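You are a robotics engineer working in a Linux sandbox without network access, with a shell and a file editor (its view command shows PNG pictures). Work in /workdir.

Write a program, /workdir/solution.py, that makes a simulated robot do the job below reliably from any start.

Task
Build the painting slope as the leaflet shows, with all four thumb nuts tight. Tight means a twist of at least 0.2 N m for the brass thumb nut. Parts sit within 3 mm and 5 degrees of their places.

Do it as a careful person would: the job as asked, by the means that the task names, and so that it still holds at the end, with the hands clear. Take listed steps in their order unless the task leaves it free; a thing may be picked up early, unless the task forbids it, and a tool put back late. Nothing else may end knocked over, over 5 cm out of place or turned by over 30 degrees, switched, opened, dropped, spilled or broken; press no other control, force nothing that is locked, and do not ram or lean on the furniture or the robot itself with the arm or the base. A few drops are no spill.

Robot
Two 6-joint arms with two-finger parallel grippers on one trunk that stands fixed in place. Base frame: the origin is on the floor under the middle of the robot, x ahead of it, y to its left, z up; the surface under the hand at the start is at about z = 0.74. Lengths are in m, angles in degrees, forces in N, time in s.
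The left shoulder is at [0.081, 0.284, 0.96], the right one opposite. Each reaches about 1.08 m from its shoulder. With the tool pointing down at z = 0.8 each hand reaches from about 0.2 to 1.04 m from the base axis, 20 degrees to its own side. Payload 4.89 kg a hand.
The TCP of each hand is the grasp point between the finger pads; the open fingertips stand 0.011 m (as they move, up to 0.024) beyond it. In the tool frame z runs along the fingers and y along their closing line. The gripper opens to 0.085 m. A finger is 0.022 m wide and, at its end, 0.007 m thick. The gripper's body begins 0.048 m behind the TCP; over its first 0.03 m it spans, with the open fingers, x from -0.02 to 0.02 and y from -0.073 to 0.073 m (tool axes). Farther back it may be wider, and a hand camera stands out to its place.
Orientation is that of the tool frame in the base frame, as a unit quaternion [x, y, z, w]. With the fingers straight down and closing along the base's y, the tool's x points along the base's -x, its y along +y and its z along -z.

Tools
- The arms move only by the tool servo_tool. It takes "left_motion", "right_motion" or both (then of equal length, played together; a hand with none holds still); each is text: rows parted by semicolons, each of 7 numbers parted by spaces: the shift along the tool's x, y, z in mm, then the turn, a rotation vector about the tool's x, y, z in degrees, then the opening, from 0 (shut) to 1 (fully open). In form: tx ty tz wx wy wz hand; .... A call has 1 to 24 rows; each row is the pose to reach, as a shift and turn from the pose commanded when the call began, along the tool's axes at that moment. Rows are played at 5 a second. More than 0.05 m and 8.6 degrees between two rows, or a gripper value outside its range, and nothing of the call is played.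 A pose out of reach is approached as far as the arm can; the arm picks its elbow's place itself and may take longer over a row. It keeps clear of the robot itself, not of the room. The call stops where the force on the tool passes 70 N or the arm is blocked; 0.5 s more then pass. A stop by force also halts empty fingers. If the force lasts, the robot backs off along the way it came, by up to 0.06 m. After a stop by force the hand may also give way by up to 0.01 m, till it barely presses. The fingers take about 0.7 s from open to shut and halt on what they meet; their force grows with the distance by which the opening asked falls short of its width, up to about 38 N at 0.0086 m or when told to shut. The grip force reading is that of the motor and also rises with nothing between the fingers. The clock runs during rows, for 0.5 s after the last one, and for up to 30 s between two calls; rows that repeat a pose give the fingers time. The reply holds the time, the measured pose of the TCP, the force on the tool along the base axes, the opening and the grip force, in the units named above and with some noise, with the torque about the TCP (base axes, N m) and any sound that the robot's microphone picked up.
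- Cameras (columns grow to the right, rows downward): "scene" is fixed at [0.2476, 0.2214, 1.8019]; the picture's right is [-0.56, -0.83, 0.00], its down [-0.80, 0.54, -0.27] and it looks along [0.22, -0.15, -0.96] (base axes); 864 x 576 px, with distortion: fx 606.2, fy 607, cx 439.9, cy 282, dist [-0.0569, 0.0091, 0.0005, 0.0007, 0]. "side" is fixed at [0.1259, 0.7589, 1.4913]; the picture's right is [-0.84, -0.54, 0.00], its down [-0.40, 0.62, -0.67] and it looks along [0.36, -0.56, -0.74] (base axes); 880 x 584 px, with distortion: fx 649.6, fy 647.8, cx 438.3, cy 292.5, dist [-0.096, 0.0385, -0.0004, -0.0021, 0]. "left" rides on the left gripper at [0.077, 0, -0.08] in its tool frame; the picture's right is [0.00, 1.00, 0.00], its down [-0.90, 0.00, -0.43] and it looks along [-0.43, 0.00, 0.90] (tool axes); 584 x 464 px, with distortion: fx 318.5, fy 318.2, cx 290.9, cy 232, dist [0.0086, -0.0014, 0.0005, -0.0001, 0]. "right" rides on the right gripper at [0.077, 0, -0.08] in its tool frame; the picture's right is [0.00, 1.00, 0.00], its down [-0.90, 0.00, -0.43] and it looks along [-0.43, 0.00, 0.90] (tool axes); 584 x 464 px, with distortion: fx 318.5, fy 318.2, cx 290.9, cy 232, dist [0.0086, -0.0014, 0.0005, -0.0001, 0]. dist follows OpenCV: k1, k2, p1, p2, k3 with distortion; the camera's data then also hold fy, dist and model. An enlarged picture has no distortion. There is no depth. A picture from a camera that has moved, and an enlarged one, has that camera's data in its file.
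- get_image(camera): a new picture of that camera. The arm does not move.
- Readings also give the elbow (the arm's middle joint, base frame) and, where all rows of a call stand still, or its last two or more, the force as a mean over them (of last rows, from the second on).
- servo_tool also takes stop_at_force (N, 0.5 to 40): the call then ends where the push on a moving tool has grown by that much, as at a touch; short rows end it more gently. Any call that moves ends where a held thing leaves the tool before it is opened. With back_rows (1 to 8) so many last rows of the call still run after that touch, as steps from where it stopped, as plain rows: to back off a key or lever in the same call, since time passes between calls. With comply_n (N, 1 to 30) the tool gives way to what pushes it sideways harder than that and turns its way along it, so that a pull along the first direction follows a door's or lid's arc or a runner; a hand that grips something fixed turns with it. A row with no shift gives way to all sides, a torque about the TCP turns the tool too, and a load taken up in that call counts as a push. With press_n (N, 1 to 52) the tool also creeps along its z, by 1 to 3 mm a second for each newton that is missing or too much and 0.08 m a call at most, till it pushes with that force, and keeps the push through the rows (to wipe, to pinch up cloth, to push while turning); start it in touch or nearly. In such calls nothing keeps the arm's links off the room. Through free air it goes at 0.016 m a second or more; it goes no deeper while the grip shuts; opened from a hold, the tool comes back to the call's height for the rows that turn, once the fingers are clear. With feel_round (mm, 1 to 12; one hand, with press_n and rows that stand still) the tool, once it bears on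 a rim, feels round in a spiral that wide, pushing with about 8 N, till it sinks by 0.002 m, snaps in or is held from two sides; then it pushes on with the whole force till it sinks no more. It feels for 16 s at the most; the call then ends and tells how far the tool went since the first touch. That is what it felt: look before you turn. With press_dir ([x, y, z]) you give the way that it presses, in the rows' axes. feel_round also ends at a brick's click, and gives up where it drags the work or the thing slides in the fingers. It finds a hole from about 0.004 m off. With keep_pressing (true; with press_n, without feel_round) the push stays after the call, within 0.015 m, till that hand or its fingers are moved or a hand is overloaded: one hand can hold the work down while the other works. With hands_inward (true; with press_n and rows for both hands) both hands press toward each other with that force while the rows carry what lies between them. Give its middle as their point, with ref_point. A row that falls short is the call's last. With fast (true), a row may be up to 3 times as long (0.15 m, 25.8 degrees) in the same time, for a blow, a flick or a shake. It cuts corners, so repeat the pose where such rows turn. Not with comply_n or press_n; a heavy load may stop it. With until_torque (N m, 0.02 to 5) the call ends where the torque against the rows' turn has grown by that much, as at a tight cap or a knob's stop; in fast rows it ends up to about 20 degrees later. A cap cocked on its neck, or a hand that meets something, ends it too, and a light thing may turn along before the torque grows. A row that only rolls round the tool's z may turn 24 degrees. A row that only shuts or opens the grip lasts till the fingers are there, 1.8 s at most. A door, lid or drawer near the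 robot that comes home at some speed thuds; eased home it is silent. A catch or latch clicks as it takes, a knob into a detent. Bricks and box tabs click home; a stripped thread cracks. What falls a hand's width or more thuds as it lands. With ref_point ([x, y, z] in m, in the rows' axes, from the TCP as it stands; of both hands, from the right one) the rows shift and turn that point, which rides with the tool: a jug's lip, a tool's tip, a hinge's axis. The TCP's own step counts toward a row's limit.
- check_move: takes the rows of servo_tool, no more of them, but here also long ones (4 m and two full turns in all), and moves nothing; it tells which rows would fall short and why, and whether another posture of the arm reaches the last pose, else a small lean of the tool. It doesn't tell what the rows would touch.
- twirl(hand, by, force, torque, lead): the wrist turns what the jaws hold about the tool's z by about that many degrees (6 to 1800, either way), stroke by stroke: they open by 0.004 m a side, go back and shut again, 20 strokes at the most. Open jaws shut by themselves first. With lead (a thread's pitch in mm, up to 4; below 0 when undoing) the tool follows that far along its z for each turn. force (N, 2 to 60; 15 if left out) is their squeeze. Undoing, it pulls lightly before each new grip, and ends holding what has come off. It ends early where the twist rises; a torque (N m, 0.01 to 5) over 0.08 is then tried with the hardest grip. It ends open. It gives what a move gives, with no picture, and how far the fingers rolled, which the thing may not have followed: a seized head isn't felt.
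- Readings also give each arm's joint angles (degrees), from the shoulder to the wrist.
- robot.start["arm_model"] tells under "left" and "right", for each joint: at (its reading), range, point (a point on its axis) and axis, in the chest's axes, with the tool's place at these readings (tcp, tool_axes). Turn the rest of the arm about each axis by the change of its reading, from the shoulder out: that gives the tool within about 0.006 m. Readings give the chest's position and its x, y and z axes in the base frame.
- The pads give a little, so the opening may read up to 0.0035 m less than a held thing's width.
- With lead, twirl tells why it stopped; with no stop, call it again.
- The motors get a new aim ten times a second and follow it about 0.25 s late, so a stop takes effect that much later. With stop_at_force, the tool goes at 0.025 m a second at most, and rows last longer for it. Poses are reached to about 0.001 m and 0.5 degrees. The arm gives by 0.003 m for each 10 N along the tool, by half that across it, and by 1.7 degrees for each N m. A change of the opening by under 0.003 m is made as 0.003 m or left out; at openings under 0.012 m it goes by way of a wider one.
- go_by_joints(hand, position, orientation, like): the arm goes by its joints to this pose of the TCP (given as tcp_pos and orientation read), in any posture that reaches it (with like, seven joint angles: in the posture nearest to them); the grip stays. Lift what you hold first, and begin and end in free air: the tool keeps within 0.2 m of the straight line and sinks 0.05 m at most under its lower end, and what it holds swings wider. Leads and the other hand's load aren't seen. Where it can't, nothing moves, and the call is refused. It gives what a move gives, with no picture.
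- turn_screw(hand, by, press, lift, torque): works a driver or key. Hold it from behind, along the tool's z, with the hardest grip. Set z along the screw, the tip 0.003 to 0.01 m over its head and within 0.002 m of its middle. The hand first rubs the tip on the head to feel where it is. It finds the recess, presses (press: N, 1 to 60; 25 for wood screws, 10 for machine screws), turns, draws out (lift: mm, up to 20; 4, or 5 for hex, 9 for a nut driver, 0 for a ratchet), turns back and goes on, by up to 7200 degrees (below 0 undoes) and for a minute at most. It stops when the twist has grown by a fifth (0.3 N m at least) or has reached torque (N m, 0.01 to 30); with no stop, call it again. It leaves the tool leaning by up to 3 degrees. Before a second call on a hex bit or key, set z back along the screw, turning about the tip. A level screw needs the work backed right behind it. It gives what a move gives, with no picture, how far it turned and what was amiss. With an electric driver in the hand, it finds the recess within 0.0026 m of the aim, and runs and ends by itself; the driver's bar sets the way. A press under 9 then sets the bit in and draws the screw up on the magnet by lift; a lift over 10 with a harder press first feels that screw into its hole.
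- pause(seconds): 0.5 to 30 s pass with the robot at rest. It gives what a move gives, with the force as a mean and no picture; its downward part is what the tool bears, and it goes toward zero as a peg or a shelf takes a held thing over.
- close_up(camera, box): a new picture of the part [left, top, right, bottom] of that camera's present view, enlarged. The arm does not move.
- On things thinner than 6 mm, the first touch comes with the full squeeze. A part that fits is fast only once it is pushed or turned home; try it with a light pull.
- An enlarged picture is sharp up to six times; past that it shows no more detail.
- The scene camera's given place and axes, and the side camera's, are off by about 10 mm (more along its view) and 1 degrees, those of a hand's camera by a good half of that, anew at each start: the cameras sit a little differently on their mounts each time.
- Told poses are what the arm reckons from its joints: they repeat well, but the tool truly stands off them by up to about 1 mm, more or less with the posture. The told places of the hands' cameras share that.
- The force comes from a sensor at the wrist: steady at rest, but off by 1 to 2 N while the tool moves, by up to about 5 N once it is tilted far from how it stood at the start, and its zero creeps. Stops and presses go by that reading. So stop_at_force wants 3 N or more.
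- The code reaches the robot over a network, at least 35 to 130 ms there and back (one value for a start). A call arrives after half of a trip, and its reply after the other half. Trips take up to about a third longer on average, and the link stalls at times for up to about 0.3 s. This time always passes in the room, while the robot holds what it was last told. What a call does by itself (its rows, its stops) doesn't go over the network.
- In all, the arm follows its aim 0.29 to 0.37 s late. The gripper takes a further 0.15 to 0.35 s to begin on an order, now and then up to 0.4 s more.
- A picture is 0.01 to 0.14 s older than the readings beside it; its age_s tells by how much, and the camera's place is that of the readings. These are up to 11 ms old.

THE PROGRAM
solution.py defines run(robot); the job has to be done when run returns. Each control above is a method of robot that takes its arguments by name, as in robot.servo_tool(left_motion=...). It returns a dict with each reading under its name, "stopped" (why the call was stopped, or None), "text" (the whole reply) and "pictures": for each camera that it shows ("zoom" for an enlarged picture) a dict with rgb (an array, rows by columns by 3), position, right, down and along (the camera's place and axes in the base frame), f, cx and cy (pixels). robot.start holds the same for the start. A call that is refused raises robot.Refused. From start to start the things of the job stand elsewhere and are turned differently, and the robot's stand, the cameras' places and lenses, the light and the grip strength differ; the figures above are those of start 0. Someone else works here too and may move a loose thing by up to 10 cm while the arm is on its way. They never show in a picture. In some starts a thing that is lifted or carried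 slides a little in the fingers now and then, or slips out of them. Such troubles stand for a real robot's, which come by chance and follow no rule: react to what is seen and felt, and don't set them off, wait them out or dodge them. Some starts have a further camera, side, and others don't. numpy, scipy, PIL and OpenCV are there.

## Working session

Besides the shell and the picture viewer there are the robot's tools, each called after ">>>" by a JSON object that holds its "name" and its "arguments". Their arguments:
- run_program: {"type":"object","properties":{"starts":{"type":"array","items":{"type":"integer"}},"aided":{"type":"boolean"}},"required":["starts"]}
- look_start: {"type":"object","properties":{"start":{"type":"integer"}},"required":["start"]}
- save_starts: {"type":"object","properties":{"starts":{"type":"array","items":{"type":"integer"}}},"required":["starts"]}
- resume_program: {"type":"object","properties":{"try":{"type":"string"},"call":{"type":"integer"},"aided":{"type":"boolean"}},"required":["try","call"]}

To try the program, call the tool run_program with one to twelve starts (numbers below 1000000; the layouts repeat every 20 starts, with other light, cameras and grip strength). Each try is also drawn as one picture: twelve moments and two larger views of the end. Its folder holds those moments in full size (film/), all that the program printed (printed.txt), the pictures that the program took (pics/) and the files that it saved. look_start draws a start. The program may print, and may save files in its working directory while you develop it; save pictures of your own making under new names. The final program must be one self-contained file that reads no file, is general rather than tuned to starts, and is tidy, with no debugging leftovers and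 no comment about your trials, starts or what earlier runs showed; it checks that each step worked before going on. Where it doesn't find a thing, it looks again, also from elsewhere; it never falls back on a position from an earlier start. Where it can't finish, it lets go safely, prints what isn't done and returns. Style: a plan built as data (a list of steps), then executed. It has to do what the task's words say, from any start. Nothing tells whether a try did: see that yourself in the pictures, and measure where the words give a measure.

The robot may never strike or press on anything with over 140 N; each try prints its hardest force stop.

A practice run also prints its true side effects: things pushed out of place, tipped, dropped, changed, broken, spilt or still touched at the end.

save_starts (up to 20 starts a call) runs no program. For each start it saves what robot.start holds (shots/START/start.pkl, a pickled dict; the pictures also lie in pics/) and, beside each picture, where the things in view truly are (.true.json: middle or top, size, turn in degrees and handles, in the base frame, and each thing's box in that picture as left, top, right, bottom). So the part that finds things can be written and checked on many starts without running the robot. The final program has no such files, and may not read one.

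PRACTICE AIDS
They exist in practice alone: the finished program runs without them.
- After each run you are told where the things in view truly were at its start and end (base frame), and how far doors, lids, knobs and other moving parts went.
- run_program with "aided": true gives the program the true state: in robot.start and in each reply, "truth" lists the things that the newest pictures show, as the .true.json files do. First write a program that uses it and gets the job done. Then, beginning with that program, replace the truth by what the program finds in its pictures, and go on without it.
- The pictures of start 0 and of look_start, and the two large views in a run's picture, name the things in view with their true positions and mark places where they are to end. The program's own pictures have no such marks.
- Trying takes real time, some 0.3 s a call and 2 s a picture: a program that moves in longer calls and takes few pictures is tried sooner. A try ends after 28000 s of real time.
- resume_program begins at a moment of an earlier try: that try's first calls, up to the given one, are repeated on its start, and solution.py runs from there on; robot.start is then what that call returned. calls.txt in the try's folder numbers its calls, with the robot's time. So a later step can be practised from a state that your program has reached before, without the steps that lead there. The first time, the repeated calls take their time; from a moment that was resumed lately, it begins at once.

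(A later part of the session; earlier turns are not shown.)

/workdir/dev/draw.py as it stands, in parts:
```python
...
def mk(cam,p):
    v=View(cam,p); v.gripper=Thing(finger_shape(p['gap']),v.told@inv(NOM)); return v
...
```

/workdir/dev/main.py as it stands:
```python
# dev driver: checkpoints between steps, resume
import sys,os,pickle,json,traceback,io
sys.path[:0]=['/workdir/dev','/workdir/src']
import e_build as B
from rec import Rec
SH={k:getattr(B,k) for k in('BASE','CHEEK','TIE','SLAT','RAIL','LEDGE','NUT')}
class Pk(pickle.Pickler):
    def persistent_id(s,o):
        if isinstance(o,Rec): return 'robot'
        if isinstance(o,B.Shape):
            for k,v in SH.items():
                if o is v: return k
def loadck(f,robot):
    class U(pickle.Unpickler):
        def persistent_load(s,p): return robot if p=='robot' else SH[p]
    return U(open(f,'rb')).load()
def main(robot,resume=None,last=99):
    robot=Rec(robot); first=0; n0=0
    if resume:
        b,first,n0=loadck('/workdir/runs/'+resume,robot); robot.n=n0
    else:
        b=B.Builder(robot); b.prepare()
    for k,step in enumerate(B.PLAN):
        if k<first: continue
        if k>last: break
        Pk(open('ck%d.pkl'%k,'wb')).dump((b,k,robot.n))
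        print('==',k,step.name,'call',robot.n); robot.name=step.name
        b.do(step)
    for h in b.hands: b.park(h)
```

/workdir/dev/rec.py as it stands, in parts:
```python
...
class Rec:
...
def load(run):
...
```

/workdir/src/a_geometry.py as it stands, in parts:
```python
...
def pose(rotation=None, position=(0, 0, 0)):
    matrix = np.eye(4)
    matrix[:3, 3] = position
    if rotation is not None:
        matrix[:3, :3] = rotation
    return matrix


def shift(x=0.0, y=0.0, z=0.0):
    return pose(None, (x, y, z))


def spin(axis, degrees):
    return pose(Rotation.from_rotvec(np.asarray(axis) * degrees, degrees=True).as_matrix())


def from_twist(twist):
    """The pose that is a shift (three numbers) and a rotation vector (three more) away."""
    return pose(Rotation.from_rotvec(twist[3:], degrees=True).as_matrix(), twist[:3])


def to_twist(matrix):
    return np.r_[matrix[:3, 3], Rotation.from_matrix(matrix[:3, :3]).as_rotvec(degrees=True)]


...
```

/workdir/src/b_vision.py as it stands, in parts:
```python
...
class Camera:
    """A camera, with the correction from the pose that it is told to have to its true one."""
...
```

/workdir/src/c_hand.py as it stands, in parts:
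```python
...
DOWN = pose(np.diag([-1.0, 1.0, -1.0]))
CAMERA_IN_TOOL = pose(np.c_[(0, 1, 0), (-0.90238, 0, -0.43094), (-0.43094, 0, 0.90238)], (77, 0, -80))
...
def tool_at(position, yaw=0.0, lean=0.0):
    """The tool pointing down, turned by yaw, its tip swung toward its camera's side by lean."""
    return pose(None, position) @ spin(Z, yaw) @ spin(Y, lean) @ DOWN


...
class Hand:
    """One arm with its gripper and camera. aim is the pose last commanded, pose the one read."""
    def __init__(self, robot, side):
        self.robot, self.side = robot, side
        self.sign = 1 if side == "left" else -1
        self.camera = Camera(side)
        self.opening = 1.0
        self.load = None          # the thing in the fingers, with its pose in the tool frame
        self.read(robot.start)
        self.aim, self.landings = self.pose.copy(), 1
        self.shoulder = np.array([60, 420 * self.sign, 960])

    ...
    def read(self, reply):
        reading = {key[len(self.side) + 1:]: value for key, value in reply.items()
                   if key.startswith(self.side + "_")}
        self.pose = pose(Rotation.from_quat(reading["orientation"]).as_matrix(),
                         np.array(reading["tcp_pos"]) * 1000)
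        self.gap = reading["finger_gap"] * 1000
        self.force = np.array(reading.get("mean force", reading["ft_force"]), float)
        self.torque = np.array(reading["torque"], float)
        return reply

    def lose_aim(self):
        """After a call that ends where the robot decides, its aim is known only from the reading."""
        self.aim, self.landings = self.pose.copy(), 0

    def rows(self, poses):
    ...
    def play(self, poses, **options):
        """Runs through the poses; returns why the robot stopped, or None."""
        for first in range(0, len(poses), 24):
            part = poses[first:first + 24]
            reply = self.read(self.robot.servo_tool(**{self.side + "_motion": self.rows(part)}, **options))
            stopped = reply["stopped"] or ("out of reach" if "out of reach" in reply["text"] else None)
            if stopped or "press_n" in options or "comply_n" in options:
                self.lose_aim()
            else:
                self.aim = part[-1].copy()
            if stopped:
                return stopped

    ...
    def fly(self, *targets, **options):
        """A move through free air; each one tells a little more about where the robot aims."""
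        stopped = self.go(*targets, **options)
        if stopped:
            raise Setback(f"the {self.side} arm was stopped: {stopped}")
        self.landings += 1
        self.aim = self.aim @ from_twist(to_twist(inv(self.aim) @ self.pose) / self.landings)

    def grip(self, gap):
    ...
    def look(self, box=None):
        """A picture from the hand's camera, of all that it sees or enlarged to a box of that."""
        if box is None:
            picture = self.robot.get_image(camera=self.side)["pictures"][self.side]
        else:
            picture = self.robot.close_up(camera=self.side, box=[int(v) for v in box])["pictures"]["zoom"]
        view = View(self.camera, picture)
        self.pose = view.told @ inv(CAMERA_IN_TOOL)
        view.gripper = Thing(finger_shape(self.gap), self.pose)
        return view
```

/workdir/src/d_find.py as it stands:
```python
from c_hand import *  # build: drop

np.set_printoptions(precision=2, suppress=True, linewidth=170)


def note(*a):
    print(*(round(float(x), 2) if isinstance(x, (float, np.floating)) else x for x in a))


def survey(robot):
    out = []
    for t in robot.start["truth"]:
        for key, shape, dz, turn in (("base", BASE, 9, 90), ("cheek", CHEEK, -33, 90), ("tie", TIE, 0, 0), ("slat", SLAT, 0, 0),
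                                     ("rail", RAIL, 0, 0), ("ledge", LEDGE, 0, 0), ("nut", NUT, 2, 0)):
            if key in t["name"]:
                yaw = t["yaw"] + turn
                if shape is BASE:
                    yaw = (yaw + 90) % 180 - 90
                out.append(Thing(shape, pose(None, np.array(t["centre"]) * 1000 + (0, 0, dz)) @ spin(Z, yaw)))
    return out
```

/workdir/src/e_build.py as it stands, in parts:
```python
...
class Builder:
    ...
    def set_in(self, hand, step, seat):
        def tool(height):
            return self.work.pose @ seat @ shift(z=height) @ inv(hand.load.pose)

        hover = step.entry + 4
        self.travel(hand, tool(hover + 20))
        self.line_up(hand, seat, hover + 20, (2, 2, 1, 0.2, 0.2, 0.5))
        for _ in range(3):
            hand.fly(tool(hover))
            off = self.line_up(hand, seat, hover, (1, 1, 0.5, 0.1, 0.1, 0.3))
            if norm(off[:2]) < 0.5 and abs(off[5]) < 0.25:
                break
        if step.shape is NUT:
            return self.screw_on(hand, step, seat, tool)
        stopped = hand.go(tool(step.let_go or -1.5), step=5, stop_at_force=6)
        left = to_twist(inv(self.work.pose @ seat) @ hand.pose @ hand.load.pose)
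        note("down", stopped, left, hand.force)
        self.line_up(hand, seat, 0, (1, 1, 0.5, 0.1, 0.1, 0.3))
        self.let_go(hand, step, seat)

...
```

View /workdir/runs/007_start4/film.png

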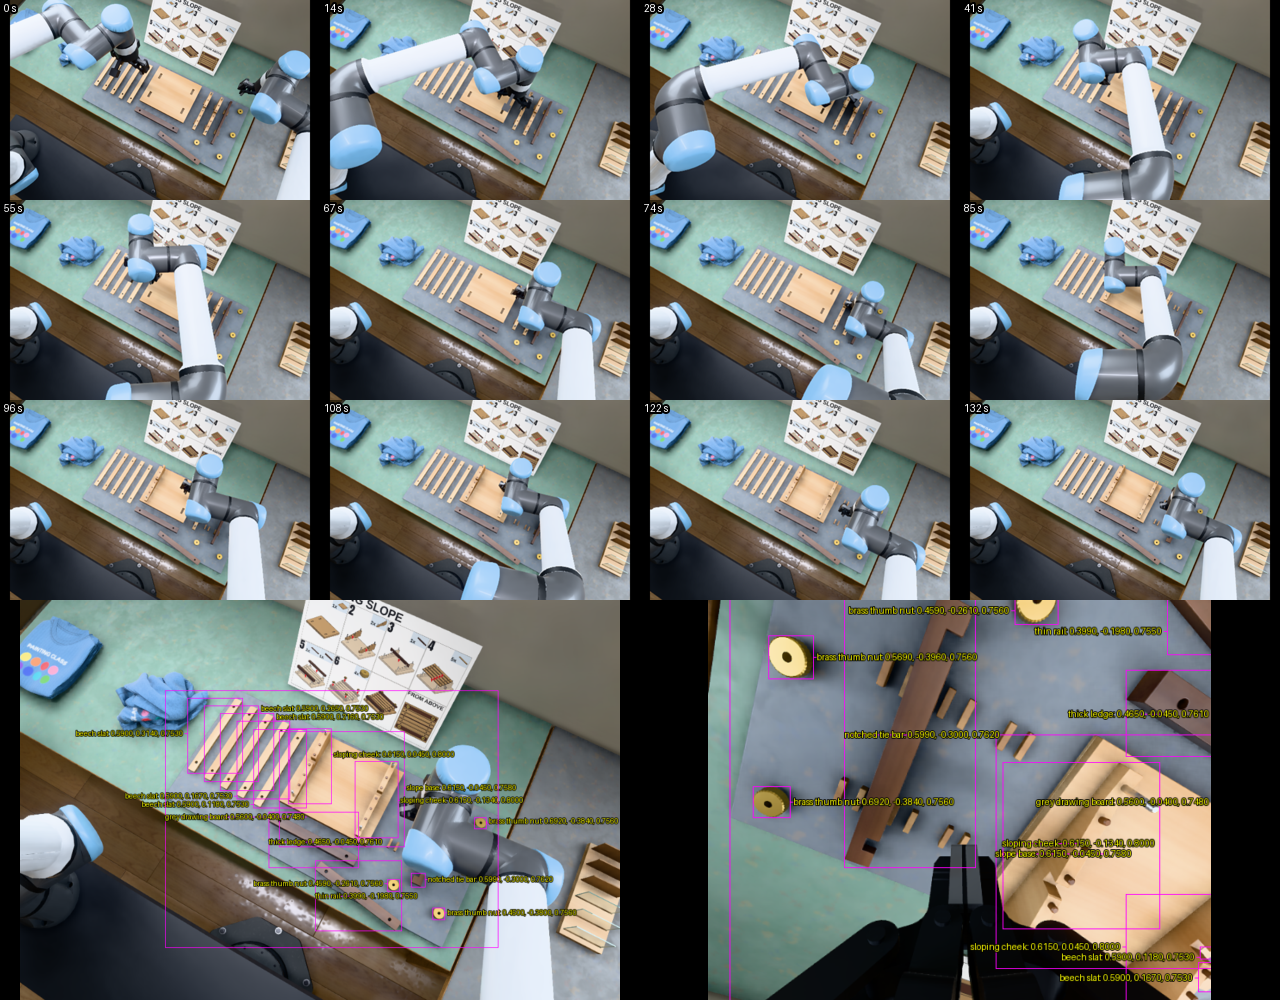

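```bash
cd /workdir/runs/007_start4; sed -n '42,58p;68,81p' calls.log | cut -c1-150; python3 - <<'E'
import sys; sys.path[:0]=['/workdir/dev','/workdir/src']
from draw import *; import rec
for p in rec.load('.'):
    if p['n']>45:
        v=mk(Camera('r'),p); t=v.gripper.pose; print(p['n'],to_twist(t@DOWN),p.get('age_s'))
E
```

```text
42 43s(1.0) servo_tool ['right'] {'stop_at_force': 6} p[621.4, -273.5, 793.5] F[0.3, 0.1, 0.1] T[-0.01, 0.06, 0.04] g25.5 
43 45s(1.4) servo_tool ['right'] {} p[621.4, -273.5, 793.6] F[-0.1, -0.4, 0.4] T[0.06, 0.0, 0.02] g14.0 
44 46s(1.5) servo_tool ['right'] {} p[620.9, -273.4, 818.7] F[0.9, -0.7, -1.5] T[0.11, 0.14, -0.01] g14.0 
45 47s(0.7) get_image [] {'camera': 'right'} 
46 50s(2.8) servo_tool ['right'] {} p[637.3, 46.0, 836.1] F[-0.1, 0.0, -1.0] T[-0.01, -0.01, 0.0] g14.0 
47 51s(1.0) get_image [] {'camera': 'right'} 
48 52s(0.9) servo_tool ['right'] {} p[637.1, 46.1, 816.1] F[0.3, -0.6, -1.1] T[0.07, 0.04, 0.03] g14.0 
49 52s(0.6) get_image [] {'camera': 'right'} 
50 53s(0.9) servo_tool ['right'] {} p[637.1, 46.1, 816.1] F[0.2, -0.5, -1.5] T[0.06, 0.04, 0.03] g14.0 
51 54s(0.6) get_image [] {'camera': 'right'} 
52 55s(0.8) servo_tool ['right'] {} p[637.2, 46.2, 815.9] F[0.4, -0.6, -2.0] T[0.09, 0.06, 0.0] g14.0 
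53 55s(0.6) get_image [] {'camera': 'right'} 
54 56s(1.1) servo_tool ['right'] {'stop_at_force': 6} p[636.6, 46.3, 811.0] F[-0.6, -0.5, 0.3] T[0.12, 0.12, 0.02] g14.0 STOP stopped in row 3 (right 
55 57s(1.0) get_image [] {'camera': 'right'} 
56 59s(1.2) servo_tool ['right'] {} p[636.7, 46.2, 811.2] F[0.5, -0.8, 0.3] T[0.12, 0.09, 0.0] g20.5 
57 59s(0.5) servo_tool ['right'] {} p[636.5, 46.0, 841.5] F[0.1, -0.4, -0.9] T[0.04, 0.01, 0.02] g20.5 
58 60s(0.7) servo_tool ['right'] {} p[636.8, 46.3, 911.6] F[-0.5, -0.3, -0.4] T[0.04, -0.05, 0.0] g85.3 
68 70s(1.4) servo_tool ['right'] {} p[621.2, -218.4, 818.1] F[0.1, -0.3, -0.7] T[0.03, 0.03, -0.01] g14.0 
69 71s(0.6) get_image [] {'camera': 'right'} 
70 73s(1.8) servo_tool ['right'] {} p[637.3, -133.8, 835.2] F[0.4, -0.8, -1.2] T[0.12, 0.05, 0.01] g14.0 
71 73s(0.6) get_image [] {'camera': 'right'} 
72 74s(0.9) servo_tool ['right'] {} p[636.5, -134.4, 815.3] F[-0.6, -0.8, -0.6] T[0.12, -0.08, 0.02] g14.0 
73 75s(0.9) get_image [] {'camera': 'right'} 
74 76s(0.8) servo_tool ['right'] {} p[636.5, -134.4, 815.3] F[-0.4, -0.7, -0.8] T[0.1, -0.05, 0.02] g14.0 
75 77s(0.6) get_image [] {'camera': 'right'} 
76 77s(0.9) servo_tool ['right'] {} p[636.9, -133.6, 815.9] F[0.4, -0.7, -1.7] T[0.07, 0.06, -0.01] g14.0 
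77 78s(0.6) get_image [] {'camera': 'right'} 
78 80s(1.9) servo_tool ['right'] {'stop_at_force': 6} p[636.5, -134.1, 800.5] F[0.0, -0.2, -0.1] T[-0.06, -0.01, -0.01] g14.0 STOP stopped in row 6 (r
79 81s(0.7) get_image [] {'camera': 'right'} 
80 82s(1.1) servo_tool ['right'] {} p[636.6, -134.1, 800.5] F[0.4, 0.0, -0.6] T[0.01, 0.06, 0.01] g20.5 
81 83s(1.0) servo_tool ['right'] {} p[636.4, -133.9, 830.4] F[-0.9, -1.3, -0.6] T[0.18, -0.11, 0.01] g20.5 
47 [637.68  46.49 836.38   0.59   0.02  -0.1 ] 0.023
49 [637.58  46.29 816.19   0.58   0.01  -0.09] 0.05
51 [637.68  46.29 816.19   0.58   0.01  -0.09] 0.03
53 [637.5   46.44 816.11  -0.09   0.21  -0.1 ] 0.044
55 [637.34  46.75 811.16  -0.05   0.26  -0.06] 0.044
59 [637.34  46.62 911.24   0.04   0.04  -0.1 ] 0.032
61 [ 601.93 -275.19  922.43    0.02    0.05   -0.09] 0.029
63 [ 601.   -164.73  923.21    0.1     0.07    0.39] 0.027
65 [ 621.43 -217.96  828.04    0.53   -0.03    0.38] 0.023
69 [ 621.89 -217.87  818.1     0.32    0.15    0.36] 0.044
71 [ 637.74 -133.41  835.1     1.1     0.54    0.34] 0.055
73 [ 636.76 -133.75  815.42    1.09    0.53    0.31] 0.035
75 [ 636.85 -133.75  815.41    1.09    0.53    0.31] 0.039
77 [ 637.59 -133.13  815.71    0.66    0.29   -0.18] 0.03
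79 [ 636.97 -133.55  800.38    0.43    0.17   -0.04] 0.026
83 [ 637.34 -134.46  900.67    0.27    0.4    -0.03] 0.03
85 [ 552.56 -379.47  910.96    0.33   -0.19    0.05] 0.025
87 [ 553.01 -269.6   911.41    0.09   -0.15   -0.02] 0.036
89 [ 574.   -323.3   815.93    0.3     0.43    0.05] 0.045
93 [ 573.75 -323.44  805.66    0.28    0.18    0.05] 0.046
```

```bash
cd /workdir; cat > solution.py <<'E'
import sys; sys.path[:0]=['/workdir/dev','/workdir/src']
from e_build import *
from rec import Rec
def run(robot):
    robot=Rec(robot); R=Hand(robot,'right'); rng=np.random.default_rng(1)
    T=tool_at((600,-100,950),10)
    def show(tag):
        rd=R.pose.copy(); R.look([280,220,300,240]); print(tag,to_twist(inv(R.aim)@R.pose),(R.pose-rd)[:3,3])
    R.go(T); show('first')
    for k in range(6):
        R.go(T@from_twist([0,0,-5,2,2,2])); R.go(T); show('same ')
    for k in range(6):
        R.go(T@from_twist(np.r_[0,0,-5,rng.choice([-2,2],3)])); R.go(T); show('rand ')
        R.go(T@shift(z=8),step=5,stop_at_force=6); show('  dwn')
    for k in range(4):
        R.play([T@from_twist(np.r_[0,0,-5,rng.choice([-2,2],3)])]*2+[T]*6); show('long ')
    for k in range(4):
        R.play([T@from_twist(np.array([1,1,1,.8,.8,.8])*a) for a in (2,-1.6,1.2,-.9,.6,-.4,.2,-.1,0,0)]); show('ring ')
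    for k in range(8):
        T=T@shift(0.25,0,0); R.go(T); show('x+.25')
    for k in range(8):
        T=T@spin(Z,0.15); R.go(T); show('r+.15')
E
```

```text
(no output)
```

>>> {"name": "run_program", "arguments": {"starts": [4], "aided": true}}

```text
start 4: the program ran to its end; ended at 87 s after 98 calls; force stops 0; side effects: none; picture: runs/008_start4/film.png
truly, at the start (base frame, m): slope base middle [0.615, -0.045, 0.758], turned -90.0 degrees; sloping cheek middle [0.6, -0.22, 0.793], turned -90.0 degrees; sloping cheek middle [0.6, -0.275, 0.793], turned -90.0 degrees; notched tie bar middle [0.6, -0.325, 0.761], turned 0.0 degrees; beech slat middle [0.59, 0.118, 0.753], turned 0.0 degrees; beech slat middle [0.59, 0.167, 0.753], turned 0.0 degrees; beech slat middle [0.59, 0.216, 0.753], turned 0.0 degrees; beech slat middle [0.59, 0.265, 0.753], turned 0.0 degrees; beech slat middle [0.59, 0.314, 0.753], turned 0.0 degrees; thick ledge middle [0.465, -0.045, 0.761], turned -90.0 degrees; thin rail middle [0.399, -0.198, 0.755], turned -99.0 degrees; brass thumb nut middle [0.45, -0.38, 0.756], turned 90.0 degrees; brass thumb nut middle [0.459, -0.261, 0.756], turned 3.0 degrees; brass thumb nut middle [0.569, -0.396, 0.756], turned -93.0 degrees; brass thumb nut middle [0.692, -0.384, 0.756], turned 82.0 degrees; grey drawing board middle [0.56, -0.04, 0.748], turned -90.0 degrees
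truly, at the end (base frame, m): slope base middle [0.615, -0.045, 0.758], turned -90.0 degrees; sloping cheek middle [0.6, -0.22, 0.793], turned -90.0 degrees; sloping cheek middle [0.6, -0.275, 0.793], turned -90.0 degrees; notched tie bar middle [0.6, -0.325, 0.761], turned 0.0 degrees; beech slat middle [0.59, 0.118, 0.753], turned 0.0 degrees; beech slat middle [0.59, 0.167, 0.753], turned 0.0 degrees; beech slat middle [0.59, 0.216, 0.753], turned 0.0 degrees; beech slat middle [0.59, 0.265, 0.753], turned 0.0 degrees; beech slat middle [0.59, 0.314, 0.753], turned 0.0 degrees; thick ledge middle [0.465, -0.045, 0.761], turned -90.0 degrees; thin rail middle [0.399, -0.198, 0.755], turned -99.0 degrees; brass thumb nut middle [0.45, -0.38, 0.756], turned 90.0 degrees; brass thumb nut middle [0.459, -0.261, 0.756], turned 3.0 degrees; brass thumb nut middle [0.569, -0.396, 0.756], turned -93.0 degrees; brass thumb nut middle [0.692, -0.384, 0.756], turned 82.0 degrees; grey drawing board middle [0.56, -0.04, 0.748], turned -90.0 degrees
.03 -0.03  0.09] [0.6  0.52 0.04]
same  [-0.02  0.45 -0.48 -0.05 -0.13  0.17] [ 0.24  0.55 -0.02]
same  [-0.92  0.34 -0.47  0.02 -0.05  0.19] [ 0.65  0.5  -0.03]
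same  [-0.43 -0.14 -0.5   0.02 -0.08  0.02] [0.44 0.43 0.  ]
rand  [-0.32  0.06 -0.59 -0.01  0.08 -0.04] [ 0.7   0.21 -0.11]
  dwn [-1.19  0.52 -0.36 -0.02  0.1  -0.03] [0.58 0.52 0.16]
rand  [-0.29  0.33 -0.43 -0.17 -0.17  0.05] [0.43 0.78 0.13]
  dwn [-0.48  0.28 -0.12 -0.17 -0.16  0.06] [ 0.73  0.46 -0.18]
rand  [-0.64  0.31 -0.35 -0.01 -0.11 -0.01] [ 0.58  0.22 -0.05]
  dwn [-0.74  0.66 -0.37  0.01 -0.13  0.01] [0.51 0.88 0.27]
rand  [-0.96  0.62 -0.57 -0.09  0.1  -0.15] [0.74 0.38 0.17]
  dwn [-0.76  0.63 -0.47 -0.09  0.1  -0.14] [0.54 0.76 0.17]
rand  [-0.44  0.44 -0.25 -0.41  0.04 -0.06] [0.46 0.51 0.05]
  dwn [-0.66  0.41 -0.06 -0.42  0.03 -0.05] [ 0.48  0.51 -0.04]
rand  [-0.66 -0.11 -0.61  0.03 -0.01  0.1 ] [ 0.77  0.51 -0.19]
  dwn [-0.56 -0.14 -0.1   0.04 -0.    0.12] [ 0.47  0.46 -0.1 ]
long  [-0.49  0.34 -0.3  -0.34 -0.07 -0.12] [0.52 0.32 0.  ]
long  [-0.4  -0.09 -0.47  0.15  0.02 -0.09] [ 0.61  0.28 -0.03]
long  [-0.81  0.08 -0.32  0.1  -0.09  0.03] [0.69 0.42 0.02]
long  [-0.68  0.01 -0.55 -0.01 -0.04 -0.02] [0.47 0.43 0.15]
ring  [-1.14  0.19 -0.21 -0.19 -0.01 -0.04] [ 0.39  0.39 -0.19]
ring  [-0.91 -0.13 -0.38 -0.26  0.16 -0.11] [ 0.52  0.43 -0.32]
ring  [-0.71 -0.29 -0.49 -0.24 -0.21 -0.06] [ 0.45  0.34 -0.21]
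ring  [-0.71  0.1  -0.03 -0.01  0.05  0.11] [ 0.28  0.52 -0.17]
x+.25 [-0.96  0.1  -0.03 -0.01  0.05  0.11] [ 0.28  0.52 -0.17]
x+.25 [-1.21  0.1  -0.03 -0.01  0.05  0.11] [ 0.28  0.52 -0.17]
x+.25 [-1.46  0.1  -0.03 -0.01  0.05  0.11] [ 0.28  0.52 -0.17]
x+.25 [-0.77 -0.23  0.04 -0.01  0.03  0.1 ] [ 0.61  0.34 -0.14]
x+.25 [-1.01 -0.22  0.15 -0.01  0.04  0.1 ] [ 0.6   0.34 -0.25]
x+.25 [-1.26 -0.22  0.15 -0.01  0.04  0.1 ] [ 0.6   0.34 -0.25]
x+.25 [-1.51 -0.23  0.15 -0.01  0.04  0.1 ] [ 0.6   0.34 -0.25]
x+.25 [-1.38  0.67  0.18 -0.01  0.06  0.09] [ 0.47  0.55 -0.08]
r+.15 [-1.37  0.67  0.18 -0.01  0.06 -0.06] [ 0.47  0.55 -0.18]
r+.15 [-1.37  0.68  0.18 -0.01  0.06 -0.21] [ 0.47  0.55 -0.18]
r+.15 [-1.45  0.79  0.14 -0.    0.03  0.15] [ 0.53  0.67 -0.04]
r+.15 [-1.45  0.8   0.14 -0.01  0.03  0.  ] [ 0.53  0.68 -0.04]
r+.15 [-1.44  0.8   0.14 -0.01  0.03 -0.15] [ 0.53  0.68 -0.04]
r+.15 [-1.53  0.72  0.15 -0.    0.03  0.2 ] [ 0.62  0.61 -0.05]
r+.15 [-1.53  0.73  0.15 -0.    0.03  0.05] [ 0.62  0.61 -0.05]
r+.15 [-1.52  0.73  0.15 -0.    0.03 -0.1 ] [ 0.62  0.61 -0.05]
```

```bash
cd /workdir; head -28 runs/008_start4/printed.txt
```

```text
first [-0.13  0.53 -0.42 -0.2  -0.24  0.12] [ 0.44  0.44 -0.18]
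same  [-0.07  0.23 -0.09 -0.19 -0.21 -0.19] [0.43 0.44 0.39]
same  [-0.05 -0.08  0.08 -0.   -0.09  0.05] [ 0.46  0.53 -0.08]
same  [-0.53  0.13 -0.44  0.03 -0.03  0.09] [0.6  0.52 0.04]
same  [-0.02  0.45 -0.48 -0.05 -0.13  0.17] [ 0.24  0.55 -0.02]
same  [-0.92  0.34 -0.47  0.02 -0.05  0.19] [ 0.65  0.5  -0.03]
same  [-0.43 -0.14 -0.5   0.02 -0.08  0.02] [0.44 0.43 0.  ]
rand  [-0.32  0.06 -0.59 -0.01  0.08 -0.04] [ 0.7   0.21 -0.11]
  dwn [-1.19  0.52 -0.36 -0.02  0.1  -0.03] [0.58 0.52 0.16]
rand  [-0.29  0.33 -0.43 -0.17 -0.17  0.05] [0.43 0.78 0.13]
  dwn [-0.48  0.28 -0.12 -0.17 -0.16  0.06] [ 0.73  0.46 -0.18]
rand  [-0.64  0.31 -0.35 -0.01 -0.11 -0.01] [ 0.58  0.22 -0.05]
  dwn [-0.74  0.66 -0.37  0.01 -0.13  0.01] [0.51 0.88 0.27]
rand  [-0.96  0.62 -0.57 -0.09  0.1  -0.15] [0.74 0.38 0.17]
  dwn [-0.76  0.63 -0.47 -0.09  0.1  -0.14] [0.54 0.76 0.17]
rand  [-0.44  0.44 -0.25 -0.41  0.04 -0.06] [0.46 0.51 0.05]
  dwn [-0.66  0.41 -0.06 -0.42  0.03 -0.05] [ 0.48  0.51 -0.04]
rand  [-0.66 -0.11 -0.61  0.03 -0.01  0.1 ] [ 0.77  0.51 -0.19]
  dwn [-0.56 -0.14 -0.1   0.04 -0.    0.12] [ 0.47  0.46 -0.1 ]
long  [-0.49  0.34 -0.3  -0.34 -0.07 -0.12] [0.52 0.32 0.  ]
long  [-0.4  -0.09 -0.47  0.15  0.02 -0.09] [ 0.61  0.28 -0.03]
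long  [-0.81  0.08 -0.32  0.1  -0.09  0.03] [0.69 0.42 0.02]
long  [-0.68  0.01 -0.55 -0.01 -0.04 -0.02] [0.47 0.43 0.15]
ring  [-1.14  0.19 -0.21 -0.19 -0.01 -0.04] [ 0.39  0.39 -0.19]
ring  [-0.91 -0.13 -0.38 -0.26  0.16 -0.11] [ 0.52  0.43 -0.32]
ring  [-0.71 -0.29 -0.49 -0.24 -0.21 -0.06] [ 0.45  0.34 -0.21]
ring  [-0.71  0.1  -0.03 -0.01  0.05  0.11] [ 0.28  0.52 -0.17]
x+.25 [-0.96  0.1  -0.03 -0.01  0.05  0.11] [ 0.28  0.52 -0.17]
```

```bash
cd /workdir; python3 - <<'E'
s=open('src/c_hand.py').read()
s=s.replace('''        self.read(robot.start)
        self.aim, self.landings = self.pose.copy(), 1
''','''        self.bias = np.zeros(3)   # from the position that is read to the one that pictures tell
        self.read(robot.start)
        self.lose_aim()
''')
s=s.replace('''np.array(reading["tcp_pos"]) * 1000)''','''np.array(reading["tcp_pos"]) * 1000 + self.bias)''')
s=s.replace('''        self.aim, self.landings = self.pose.copy(), 0
''','''        self.aim, self.landings, self.landed = self.pose.copy(), 0, False
''')
s=s.replace('''            else:
                self.aim = part[-1].copy()
''','''            else:
                self.aim, self.landed = part[-1].copy(), False
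''')
s=s.replace('''        """A move through free air; each one tells a little more about where the robot aims."""''','''        """A move through free air."""''')
s=s.replace('''        self.landings += 1
        self.aim = self.aim @ from_twist(to_twist(inv(self.aim) @ self.pose) / self.landings)
''','''        self.landed = True
''')
s=s.replace('''        self.pose = view.told @ inv(CAMERA_IN_TOOL)
''','''        told = view.told @ inv(CAMERA_IN_TOOL)
        self.bias, self.pose = self.bias + (told - self.pose)[:3, 3], told
        if self.landed:           # the arm lands a little off each time, but on its aim on average
            self.landings, self.landed = min(self.landings + 1, 3), False
            self.aim = self.aim @ from_twist(to_twist(inv(self.aim) @ told) / self.landings)
''')
open('src/c_hand.py','w').write(s)
s=open('src/e_build.py').read()
s=s.replace("for _ in range(3):\n            hand.fly(tool(hover))","for again in range(3):\n            hand.fly(*[tool(hover + 4) @ spin(X + Y + Z, 1)] * bool(again), tool(hover))")
s=s.replace("if norm(off[:2]) < 0.5 and abs(off[5]) < 0.25:","if norm(off[:2]) < 0.7 and abs(off[5]) < 0.25:")
s=s.replace("step=5, stop_at_force=6)","step=5, stop_at_force=10)")
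s=s.replace('note("down", stopped, left, hand.force)','note("down", bool(stopped), left, hand.force)')
open('src/e_build.py','w').write(s)
E
cat > solution.py <<'E'
import sys; sys.path[:0]=['/workdir/dev']
from main import main
def run(robot):
    try: main(robot,last=10)
    except Exception as e: print('EXC',repr(e))
    print('\n'*1500)
E
```

```text
(no output)
```

>>> {"name": "run_program", "arguments": {"starts": [14,8,2], "aided": true}}

```text
start 14: the program ran to its end; ended at 554 s after 276 calls; force stops 0; side effects: none; picture: runs/009_start14/film.png
truly, at the start (base frame, m): slope base middle [0.66, 0.1, 0.758], turned -90.0 degrees; sloping cheek middle [0.646, -0.075, 0.793], turned -90.0 degrees; sloping cheek middle [0.646, -0.13, 0.793], turned -90.0 degrees; notched tie bar middle [0.647, -0.18, 0.761], turned 0.0 degrees; beech slat middle [0.634, 0.263, 0.753], turned 0.0 degrees; beech slat middle [0.633, 0.312, 0.753], turned 0.0 degrees; beech slat middle [0.633, 0.361, 0.753], turned 0.0 degrees; beech slat middle [0.633, 0.41, 0.753], turned 0.0 degrees; beech slat middle [0.633, 0.459, 0.753], turned 0.0 degrees; thick ledge middle [0.51, 0.099, 0.761], turned -90.0 degrees; thin rail middle [0.457, 0.098, 0.755], turned -90.0 degrees; brass thumb nut middle [0.497, -0.236, 0.756], turned 90.0 degrees; brass thumb nut middle [0.484, -0.107, 0.756], turned 80.0 degrees; brass thumb nut middle [0.615, -0.23, 0.756], turned -114.0 degrees; brass thumb nut middle [0.692, -0.253, 0.756], turned 148.0 degrees; grey drawing board middle [0.605, 0.104, 0.748], turned -90.0 degrees
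truly, at the end (base frame, m): slope base middle [0.66, 0.1, 0.758], turned -90.0 degrees; sloping cheek middle [0.659, 0.189, 0.8], turned -90.0 degrees; sloping cheek middle [0.661, 0.009, 0.8], turned -89.0 degrees; notched tie bar middle [0.674, 0.099, 0.789], turned 91.0 degrees; beech slat middle [0.606, 0.099, 0.791], turned -89.0 degrees; beech slat middle [0.632, 0.099, 0.798], turned -89.0 degrees; beech slat middle [0.652, 0.417, 0.753], turned 0.0 degrees; beech slat middle [0.711, 0.1, 0.819], turned -89.0 degrees; beech slat middle [0.685, 0.099, 0.812], turned -89.0 degrees; thick ledge middle [0.578, 0.098, 0.795], turned -89.0 degrees; thin rail middle [0.742, 0.1, 0.825], turned -89.0 degrees; brass thumb nut middle [0.579, 0.009, 0.814], turned 62.0 degrees; brass thumb nut middle [0.484, -0.107, 0.756], turned 80.0 degrees; brass thumb nut middle [0.615, -0.231, 0.756], turned -114.0 degrees; brass thumb nut middle [0.692, -0.253, 0.756], turned 148.0 degrees; clear pane middle [0.605, -0.545, 0.777], turned -90.0 degrees
 0.52  0.03 -0.  ] [0.56 0.14 0.73 1.08 1.03 0.5 ]
held 0.77 0.12 [-0.2   0.06  0.24  0.37  0.32  0.  ] [0.58 0.14 0.73 1.05 1.04 0.5 ]
work 0.86 0.87 [ 1.95  0.05 -1.12 -0.03  0.03 -0.  ] [0.12 0.1  0.11 0.06 0.09 0.05]
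off [-2.67  0.12  1.06  0.4   0.49 -0.05]
held 0.82 0.31 [-0.01  0.01  0.02  0.18 -0.08  0.  ] [0.62 0.15 0.78 1.08 1.07 0.5 ]
work 0.85 0.83 [ 0.11 -0.05 -0.06 -0.03  0.05 -0.01] [0.12 0.13 0.13 0.07 0.08 0.07]
off [-0.28 -0.29 -0.33  0.26 -0.27 -0.02]
down stopped in row 4 (right hand): the force on the tool changed by as much as was asked; the commanded pose now lies on the row's line, as far along as the tool got [-0.33 -0.13  7.97  0.14 -0.05  0.06] [2.1 0.7 0.7]
twirl None [  -0.63   -1.15    5.48    0.68   -2.14 -119.71]
twirl None [  -0.27   -0.92    2.68    0.68   -2.01 -119.71]
twirl the twist at the wrist rose to the torque asked for [-0.05 -0.89  2.57  0.16  0.31 13.61]
placed 0.78 0.88 [-0.24 -0.16  2.69 -0.35 -0.05  0.  ] [0.52 0.19 1.41 1.54 1.46 1.  ]

start 8: the program ran to its end; ended at 590 s after 291 calls; force stops 1, the hardest at 70 N; side effects: none; picture: runs/009_start8/film.png
truly, at the start (base frame, m): slope base middle [0.615, 0.105, 0.758], turned -90.0 degrees; sloping cheek middle [0.6, -0.07, 0.793], turned -90.0 degrees; sloping cheek middle [0.6, -0.125, 0.793], turned -90.0 degrees; notched tie bar middle [0.6, -0.175, 0.761], turned 0.0 degrees; beech slat middle [0.59, 0.268, 0.753], turned 0.0 degrees; beech slat middle [0.59, 0.317, 0.753], turned 0.0 degrees; beech slat middle [0.59, 0.366, 0.753], turned 0.0 degrees; beech slat middle [0.59, 0.415, 0.753], turned 0.0 degrees; beech slat middle [0.59, 0.464, 0.753], turned 0.0 degrees; thick ledge middle [0.465, 0.105, 0.761], turned -90.0 degrees; thin rail middle [0.41, -0.124, 0.755], turned -89.0 degrees; brass thumb nut middle [0.45, -0.23, 0.756], turned 90.0 degrees; brass thumb nut middle [0.46, -0.122, 0.756], turned 107.0 degrees; brass thumb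 nut middle [0.588, -0.24, 0.756], turned -15.0 degrees; brass thumb nut middle [0.718, -0.22, 0.756], turned 60.0 degrees; grey drawing board middle [0.56, 0.11, 0.748], turned -90.0 degrees
truly, at the end (base frame, m): slope base middle [0.615, 0.105, 0.758], turned -90.0 degrees; sloping cheek middle [0.615, 0.195, 0.8], turned -90.0 degrees; sloping cheek middle [0.616, 0.015, 0.8], turned -90.0 degrees; notched tie bar middle [0.629, 0.105, 0.789], turned 90.0 degrees; beech slat middle [0.59, 0.259, 0.753], turned -3.0 degrees; beech slat middle [0.575, 0.109, 0.795], turned -90.0 degrees; beech slat middle [0.59, 0.381, 0.753], turned -2.0 degrees; beech slat middle [0.591, 0.406, 0.753], turned -1.0 degrees; beech slat middle [0.59, 0.455, 0.753], turned -1.0 degrees; thick ledge middle [0.534, 0.104, 0.795], turned -90.0 degrees; thin rail middle [0.697, 0.106, 0.825], turned -90.0 degrees; brass thumb nut middle [0.534, 0.014, 0.814], turned 107.0 degrees; brass thumb nut middle [0.46, -0.122, 0.756], turned 107.0 degrees; brass thumb nut middle [0.588, -0.24, 0.756], turned -15.0 degrees; brass thumb nut middle [0.718, -0.22, 0.756], turned 60.0 degrees; clear pane middle [0.555, -0.545, 0.777], turned -90.0 degrees
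.19 [ 0.55  0.27 -0.04  1.22  0.4   0.  ] [0.53 0.13 0.62 1.02 0.97 0.5 ]
held 0.81 0.19 [ 0.09 -0.04  0.01 -0.35  0.23  0.  ] [0.55 0.13 0.64 0.98 0.94 0.5 ]
work 0.51 0.43 [-0.54  0.72 -0.67 -0.12 -0.16 -0.16] [0.16 0.18 0.3  0.14 0.11 0.08]
off [ 1.16 -0.78  0.04 -0.04  0.45 -0.02]
held 0.77 0.12 [-0.13  0.01  0.12  0.02  0.13  0.  ] [0.57 0.13 0.63 0.97 0.96 0.5 ]
work 0.5 0.3 [ 0.01  0.17  0.05 -0.03 -0.01  0.02] [0.16 0.16 0.26 0.09 0.08 0.09]
off [-0.32 -0.3  -0.09  0.29  0.14 -0.06]
down stopped in row 5 (right hand): the force on the tool changed by as much as was asked; the commanded pose now lies on the row's line, as far along as the tool got [-0.19 -0.4   6.51 -0.06 -0.12  0.  ] [-0.34 -0.34  2.22]
twirl None [  -0.49   -2.15    4.31    1.08   -1.79 -119.34]
twirl None [  -0.51   -1.72    3.91    0.66   -1.09 -119.2 ]
twirl the grip shut on nothing [-0.62 -0.49  6.7  -0.65  1.84 64.02]
placed 0.75 0.81 [-0.1  -0.18 -0.51 -0.81 -0.25 -0.  ] [0.26 0.48 1.34 1.56 1.57 1.  ]

start 2: the program ran to its end; ended at 184 s after 128 calls; force stops 0; side effects: none; picture: runs/009_start2/film.png
truly, at the start (base frame, m): slope base middle [0.665, -0.045, 0.758], turned -90.0 degrees; sloping cheek middle [0.65, -0.22, 0.793], turned -90.0 degrees; sloping cheek middle [0.65, -0.275, 0.793], turned -90.0 degrees; notched tie bar middle [0.65, -0.325, 0.761], turned 0.0 degrees; beech slat middle [0.64, 0.118, 0.753], turned 0.0 degrees; beech slat middle [0.64, 0.167, 0.753], turned 0.0 degrees; beech slat middle [0.518, 0.215, 0.753], turned 174.0 degrees; beech slat middle [0.64, 0.265, 0.753], turned 0.0 degrees; beech slat middle [0.64, 0.314, 0.753], turned 0.0 degrees; thick ledge middle [0.515, -0.045, 0.761], turned -90.0 degrees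; thin rail middle [0.462, -0.045, 0.755], turned -90.0 degrees; brass thumb nut middle [0.5, -0.38, 0.756], turned 90.0 degrees; brass thumb nut middle [0.443, -0.349, 0.756], turned 51.0 degrees; brass thumb nut middle [0.621, -0.372, 0.756], turned -103.0 degrees; brass thumb nut middle [0.597, -0.43, 0.749], turned -93.0 degrees; clear pane middle [0.689, -0.695, 0.777], turned -90.0 degrees
truly, at the end (base frame, m): slope base middle [0.665, -0.045, 0.758], turned -90.0 degrees; sloping cheek middle [0.665, -0.135, 0.8], turned -90.0 degrees; sloping cheek middle [0.665, 0.045, 0.8], turned -90.0 degrees; notched tie bar middle [0.679, -0.045, 0.789], turned 90.0 degrees; beech slat middle [0.64, 0.118, 0.753], turned 0.0 degrees; beech slat middle [0.64, 0.167, 0.753], turned 0.0 degrees; beech slat middle [0.716, -0.045, 0.819], turned 90.0 degrees; beech slat middle [0.64, 0.265, 0.753], turned 0.0 degrees; beech slat middle [0.64, 0.305, 0.753], turned 0.0 degrees; thick ledge middle [0.515, -0.045, 0.761], turned -90.0 degrees; thin rail middle [0.462, -0.045, 0.755], turned -90.0 degrees; brass thumb nut middle [0.5, -0.38, 0.756], turned 90.0 degrees; brass thumb nut middle [0.443, -0.349, 0.756], turned 51.0 degrees; brass thumb nut middle [0.621, -0.372, 0.756], turned -104.0 degrees; brass thumb nut middle [0.597, -0.43, 0.749], turned -93.0 degrees; blue painting shirt middle [0.645, 0.5, 0.77], its own corners (two of the hem, then the upper outer ends) [[0.722, 0.479, 0.742], [0.656, 0.529, 0.744], [0.657, 0.586, 0.741], [0.7, 0.411, 0.741]], the middle of its top edge [0.546, 0.525, 0.749], 18% lying open
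.42 0.36 0.06]
work 0.85 0.89 [ 0.05 -0.24 -0.03  0.2   0.22  0.07] [0.06 0.05 0.13 0.07 0.07 0.03]
off [ 0.27 -0.12 -1.02  0.51 -0.64 -0.05]
held 0.86 0.83 [-0.69 -0.    0.22  0.24 -0.11  0.03] [0.17 0.12 0.55 1.42 0.36 0.06]
work 0.85 0.88 [-0.18 -0.14 -0.04  0.04  0.01 -0.01] [0.06 0.05 0.12 0.06 0.06 0.03]
off [-0.56  0.2  -0.09  0.35 -0.2  -0.15]
down False [ 0.29 -0.26 -0.61 -0.29 -0.46 -0.26] [-0.64  0.22  0.5 ]
held 0.94 0.92 [ 0.19 -0.01  0.02  0.18 -0.16  0.04] [0.18 0.12 0.54 1.42 0.36 0.06]
work 0.83 0.9 [ 0.13  0.12 -0.08 -0.02  0.    0.02] [0.06 0.05 0.11 0.06 0.06 0.03]
off [ 0.45 -0.34 -0.56  0.04 -0.53 -0.18]
placed 0.92 1.0 [ 0.4  -0.39 -0.45 -0.04 -0.09 -0.01] [0.17 0.16 0.77 1.82 0.51 0.07]
== 4 slat 2 call 119
seen 0.82 1.0 [-0.91 -0.65  0.7  -9.67  0.27  0.03]
again 0.87 0.93 [ 0.04  0.16  0.14  1.21 -0.13  0.04]
gap 0.0
EXC Setback('the left arm was stopped: stopped in row 3 (left hand): the held thing left the tool; the commanded pose is now the measured one')
```

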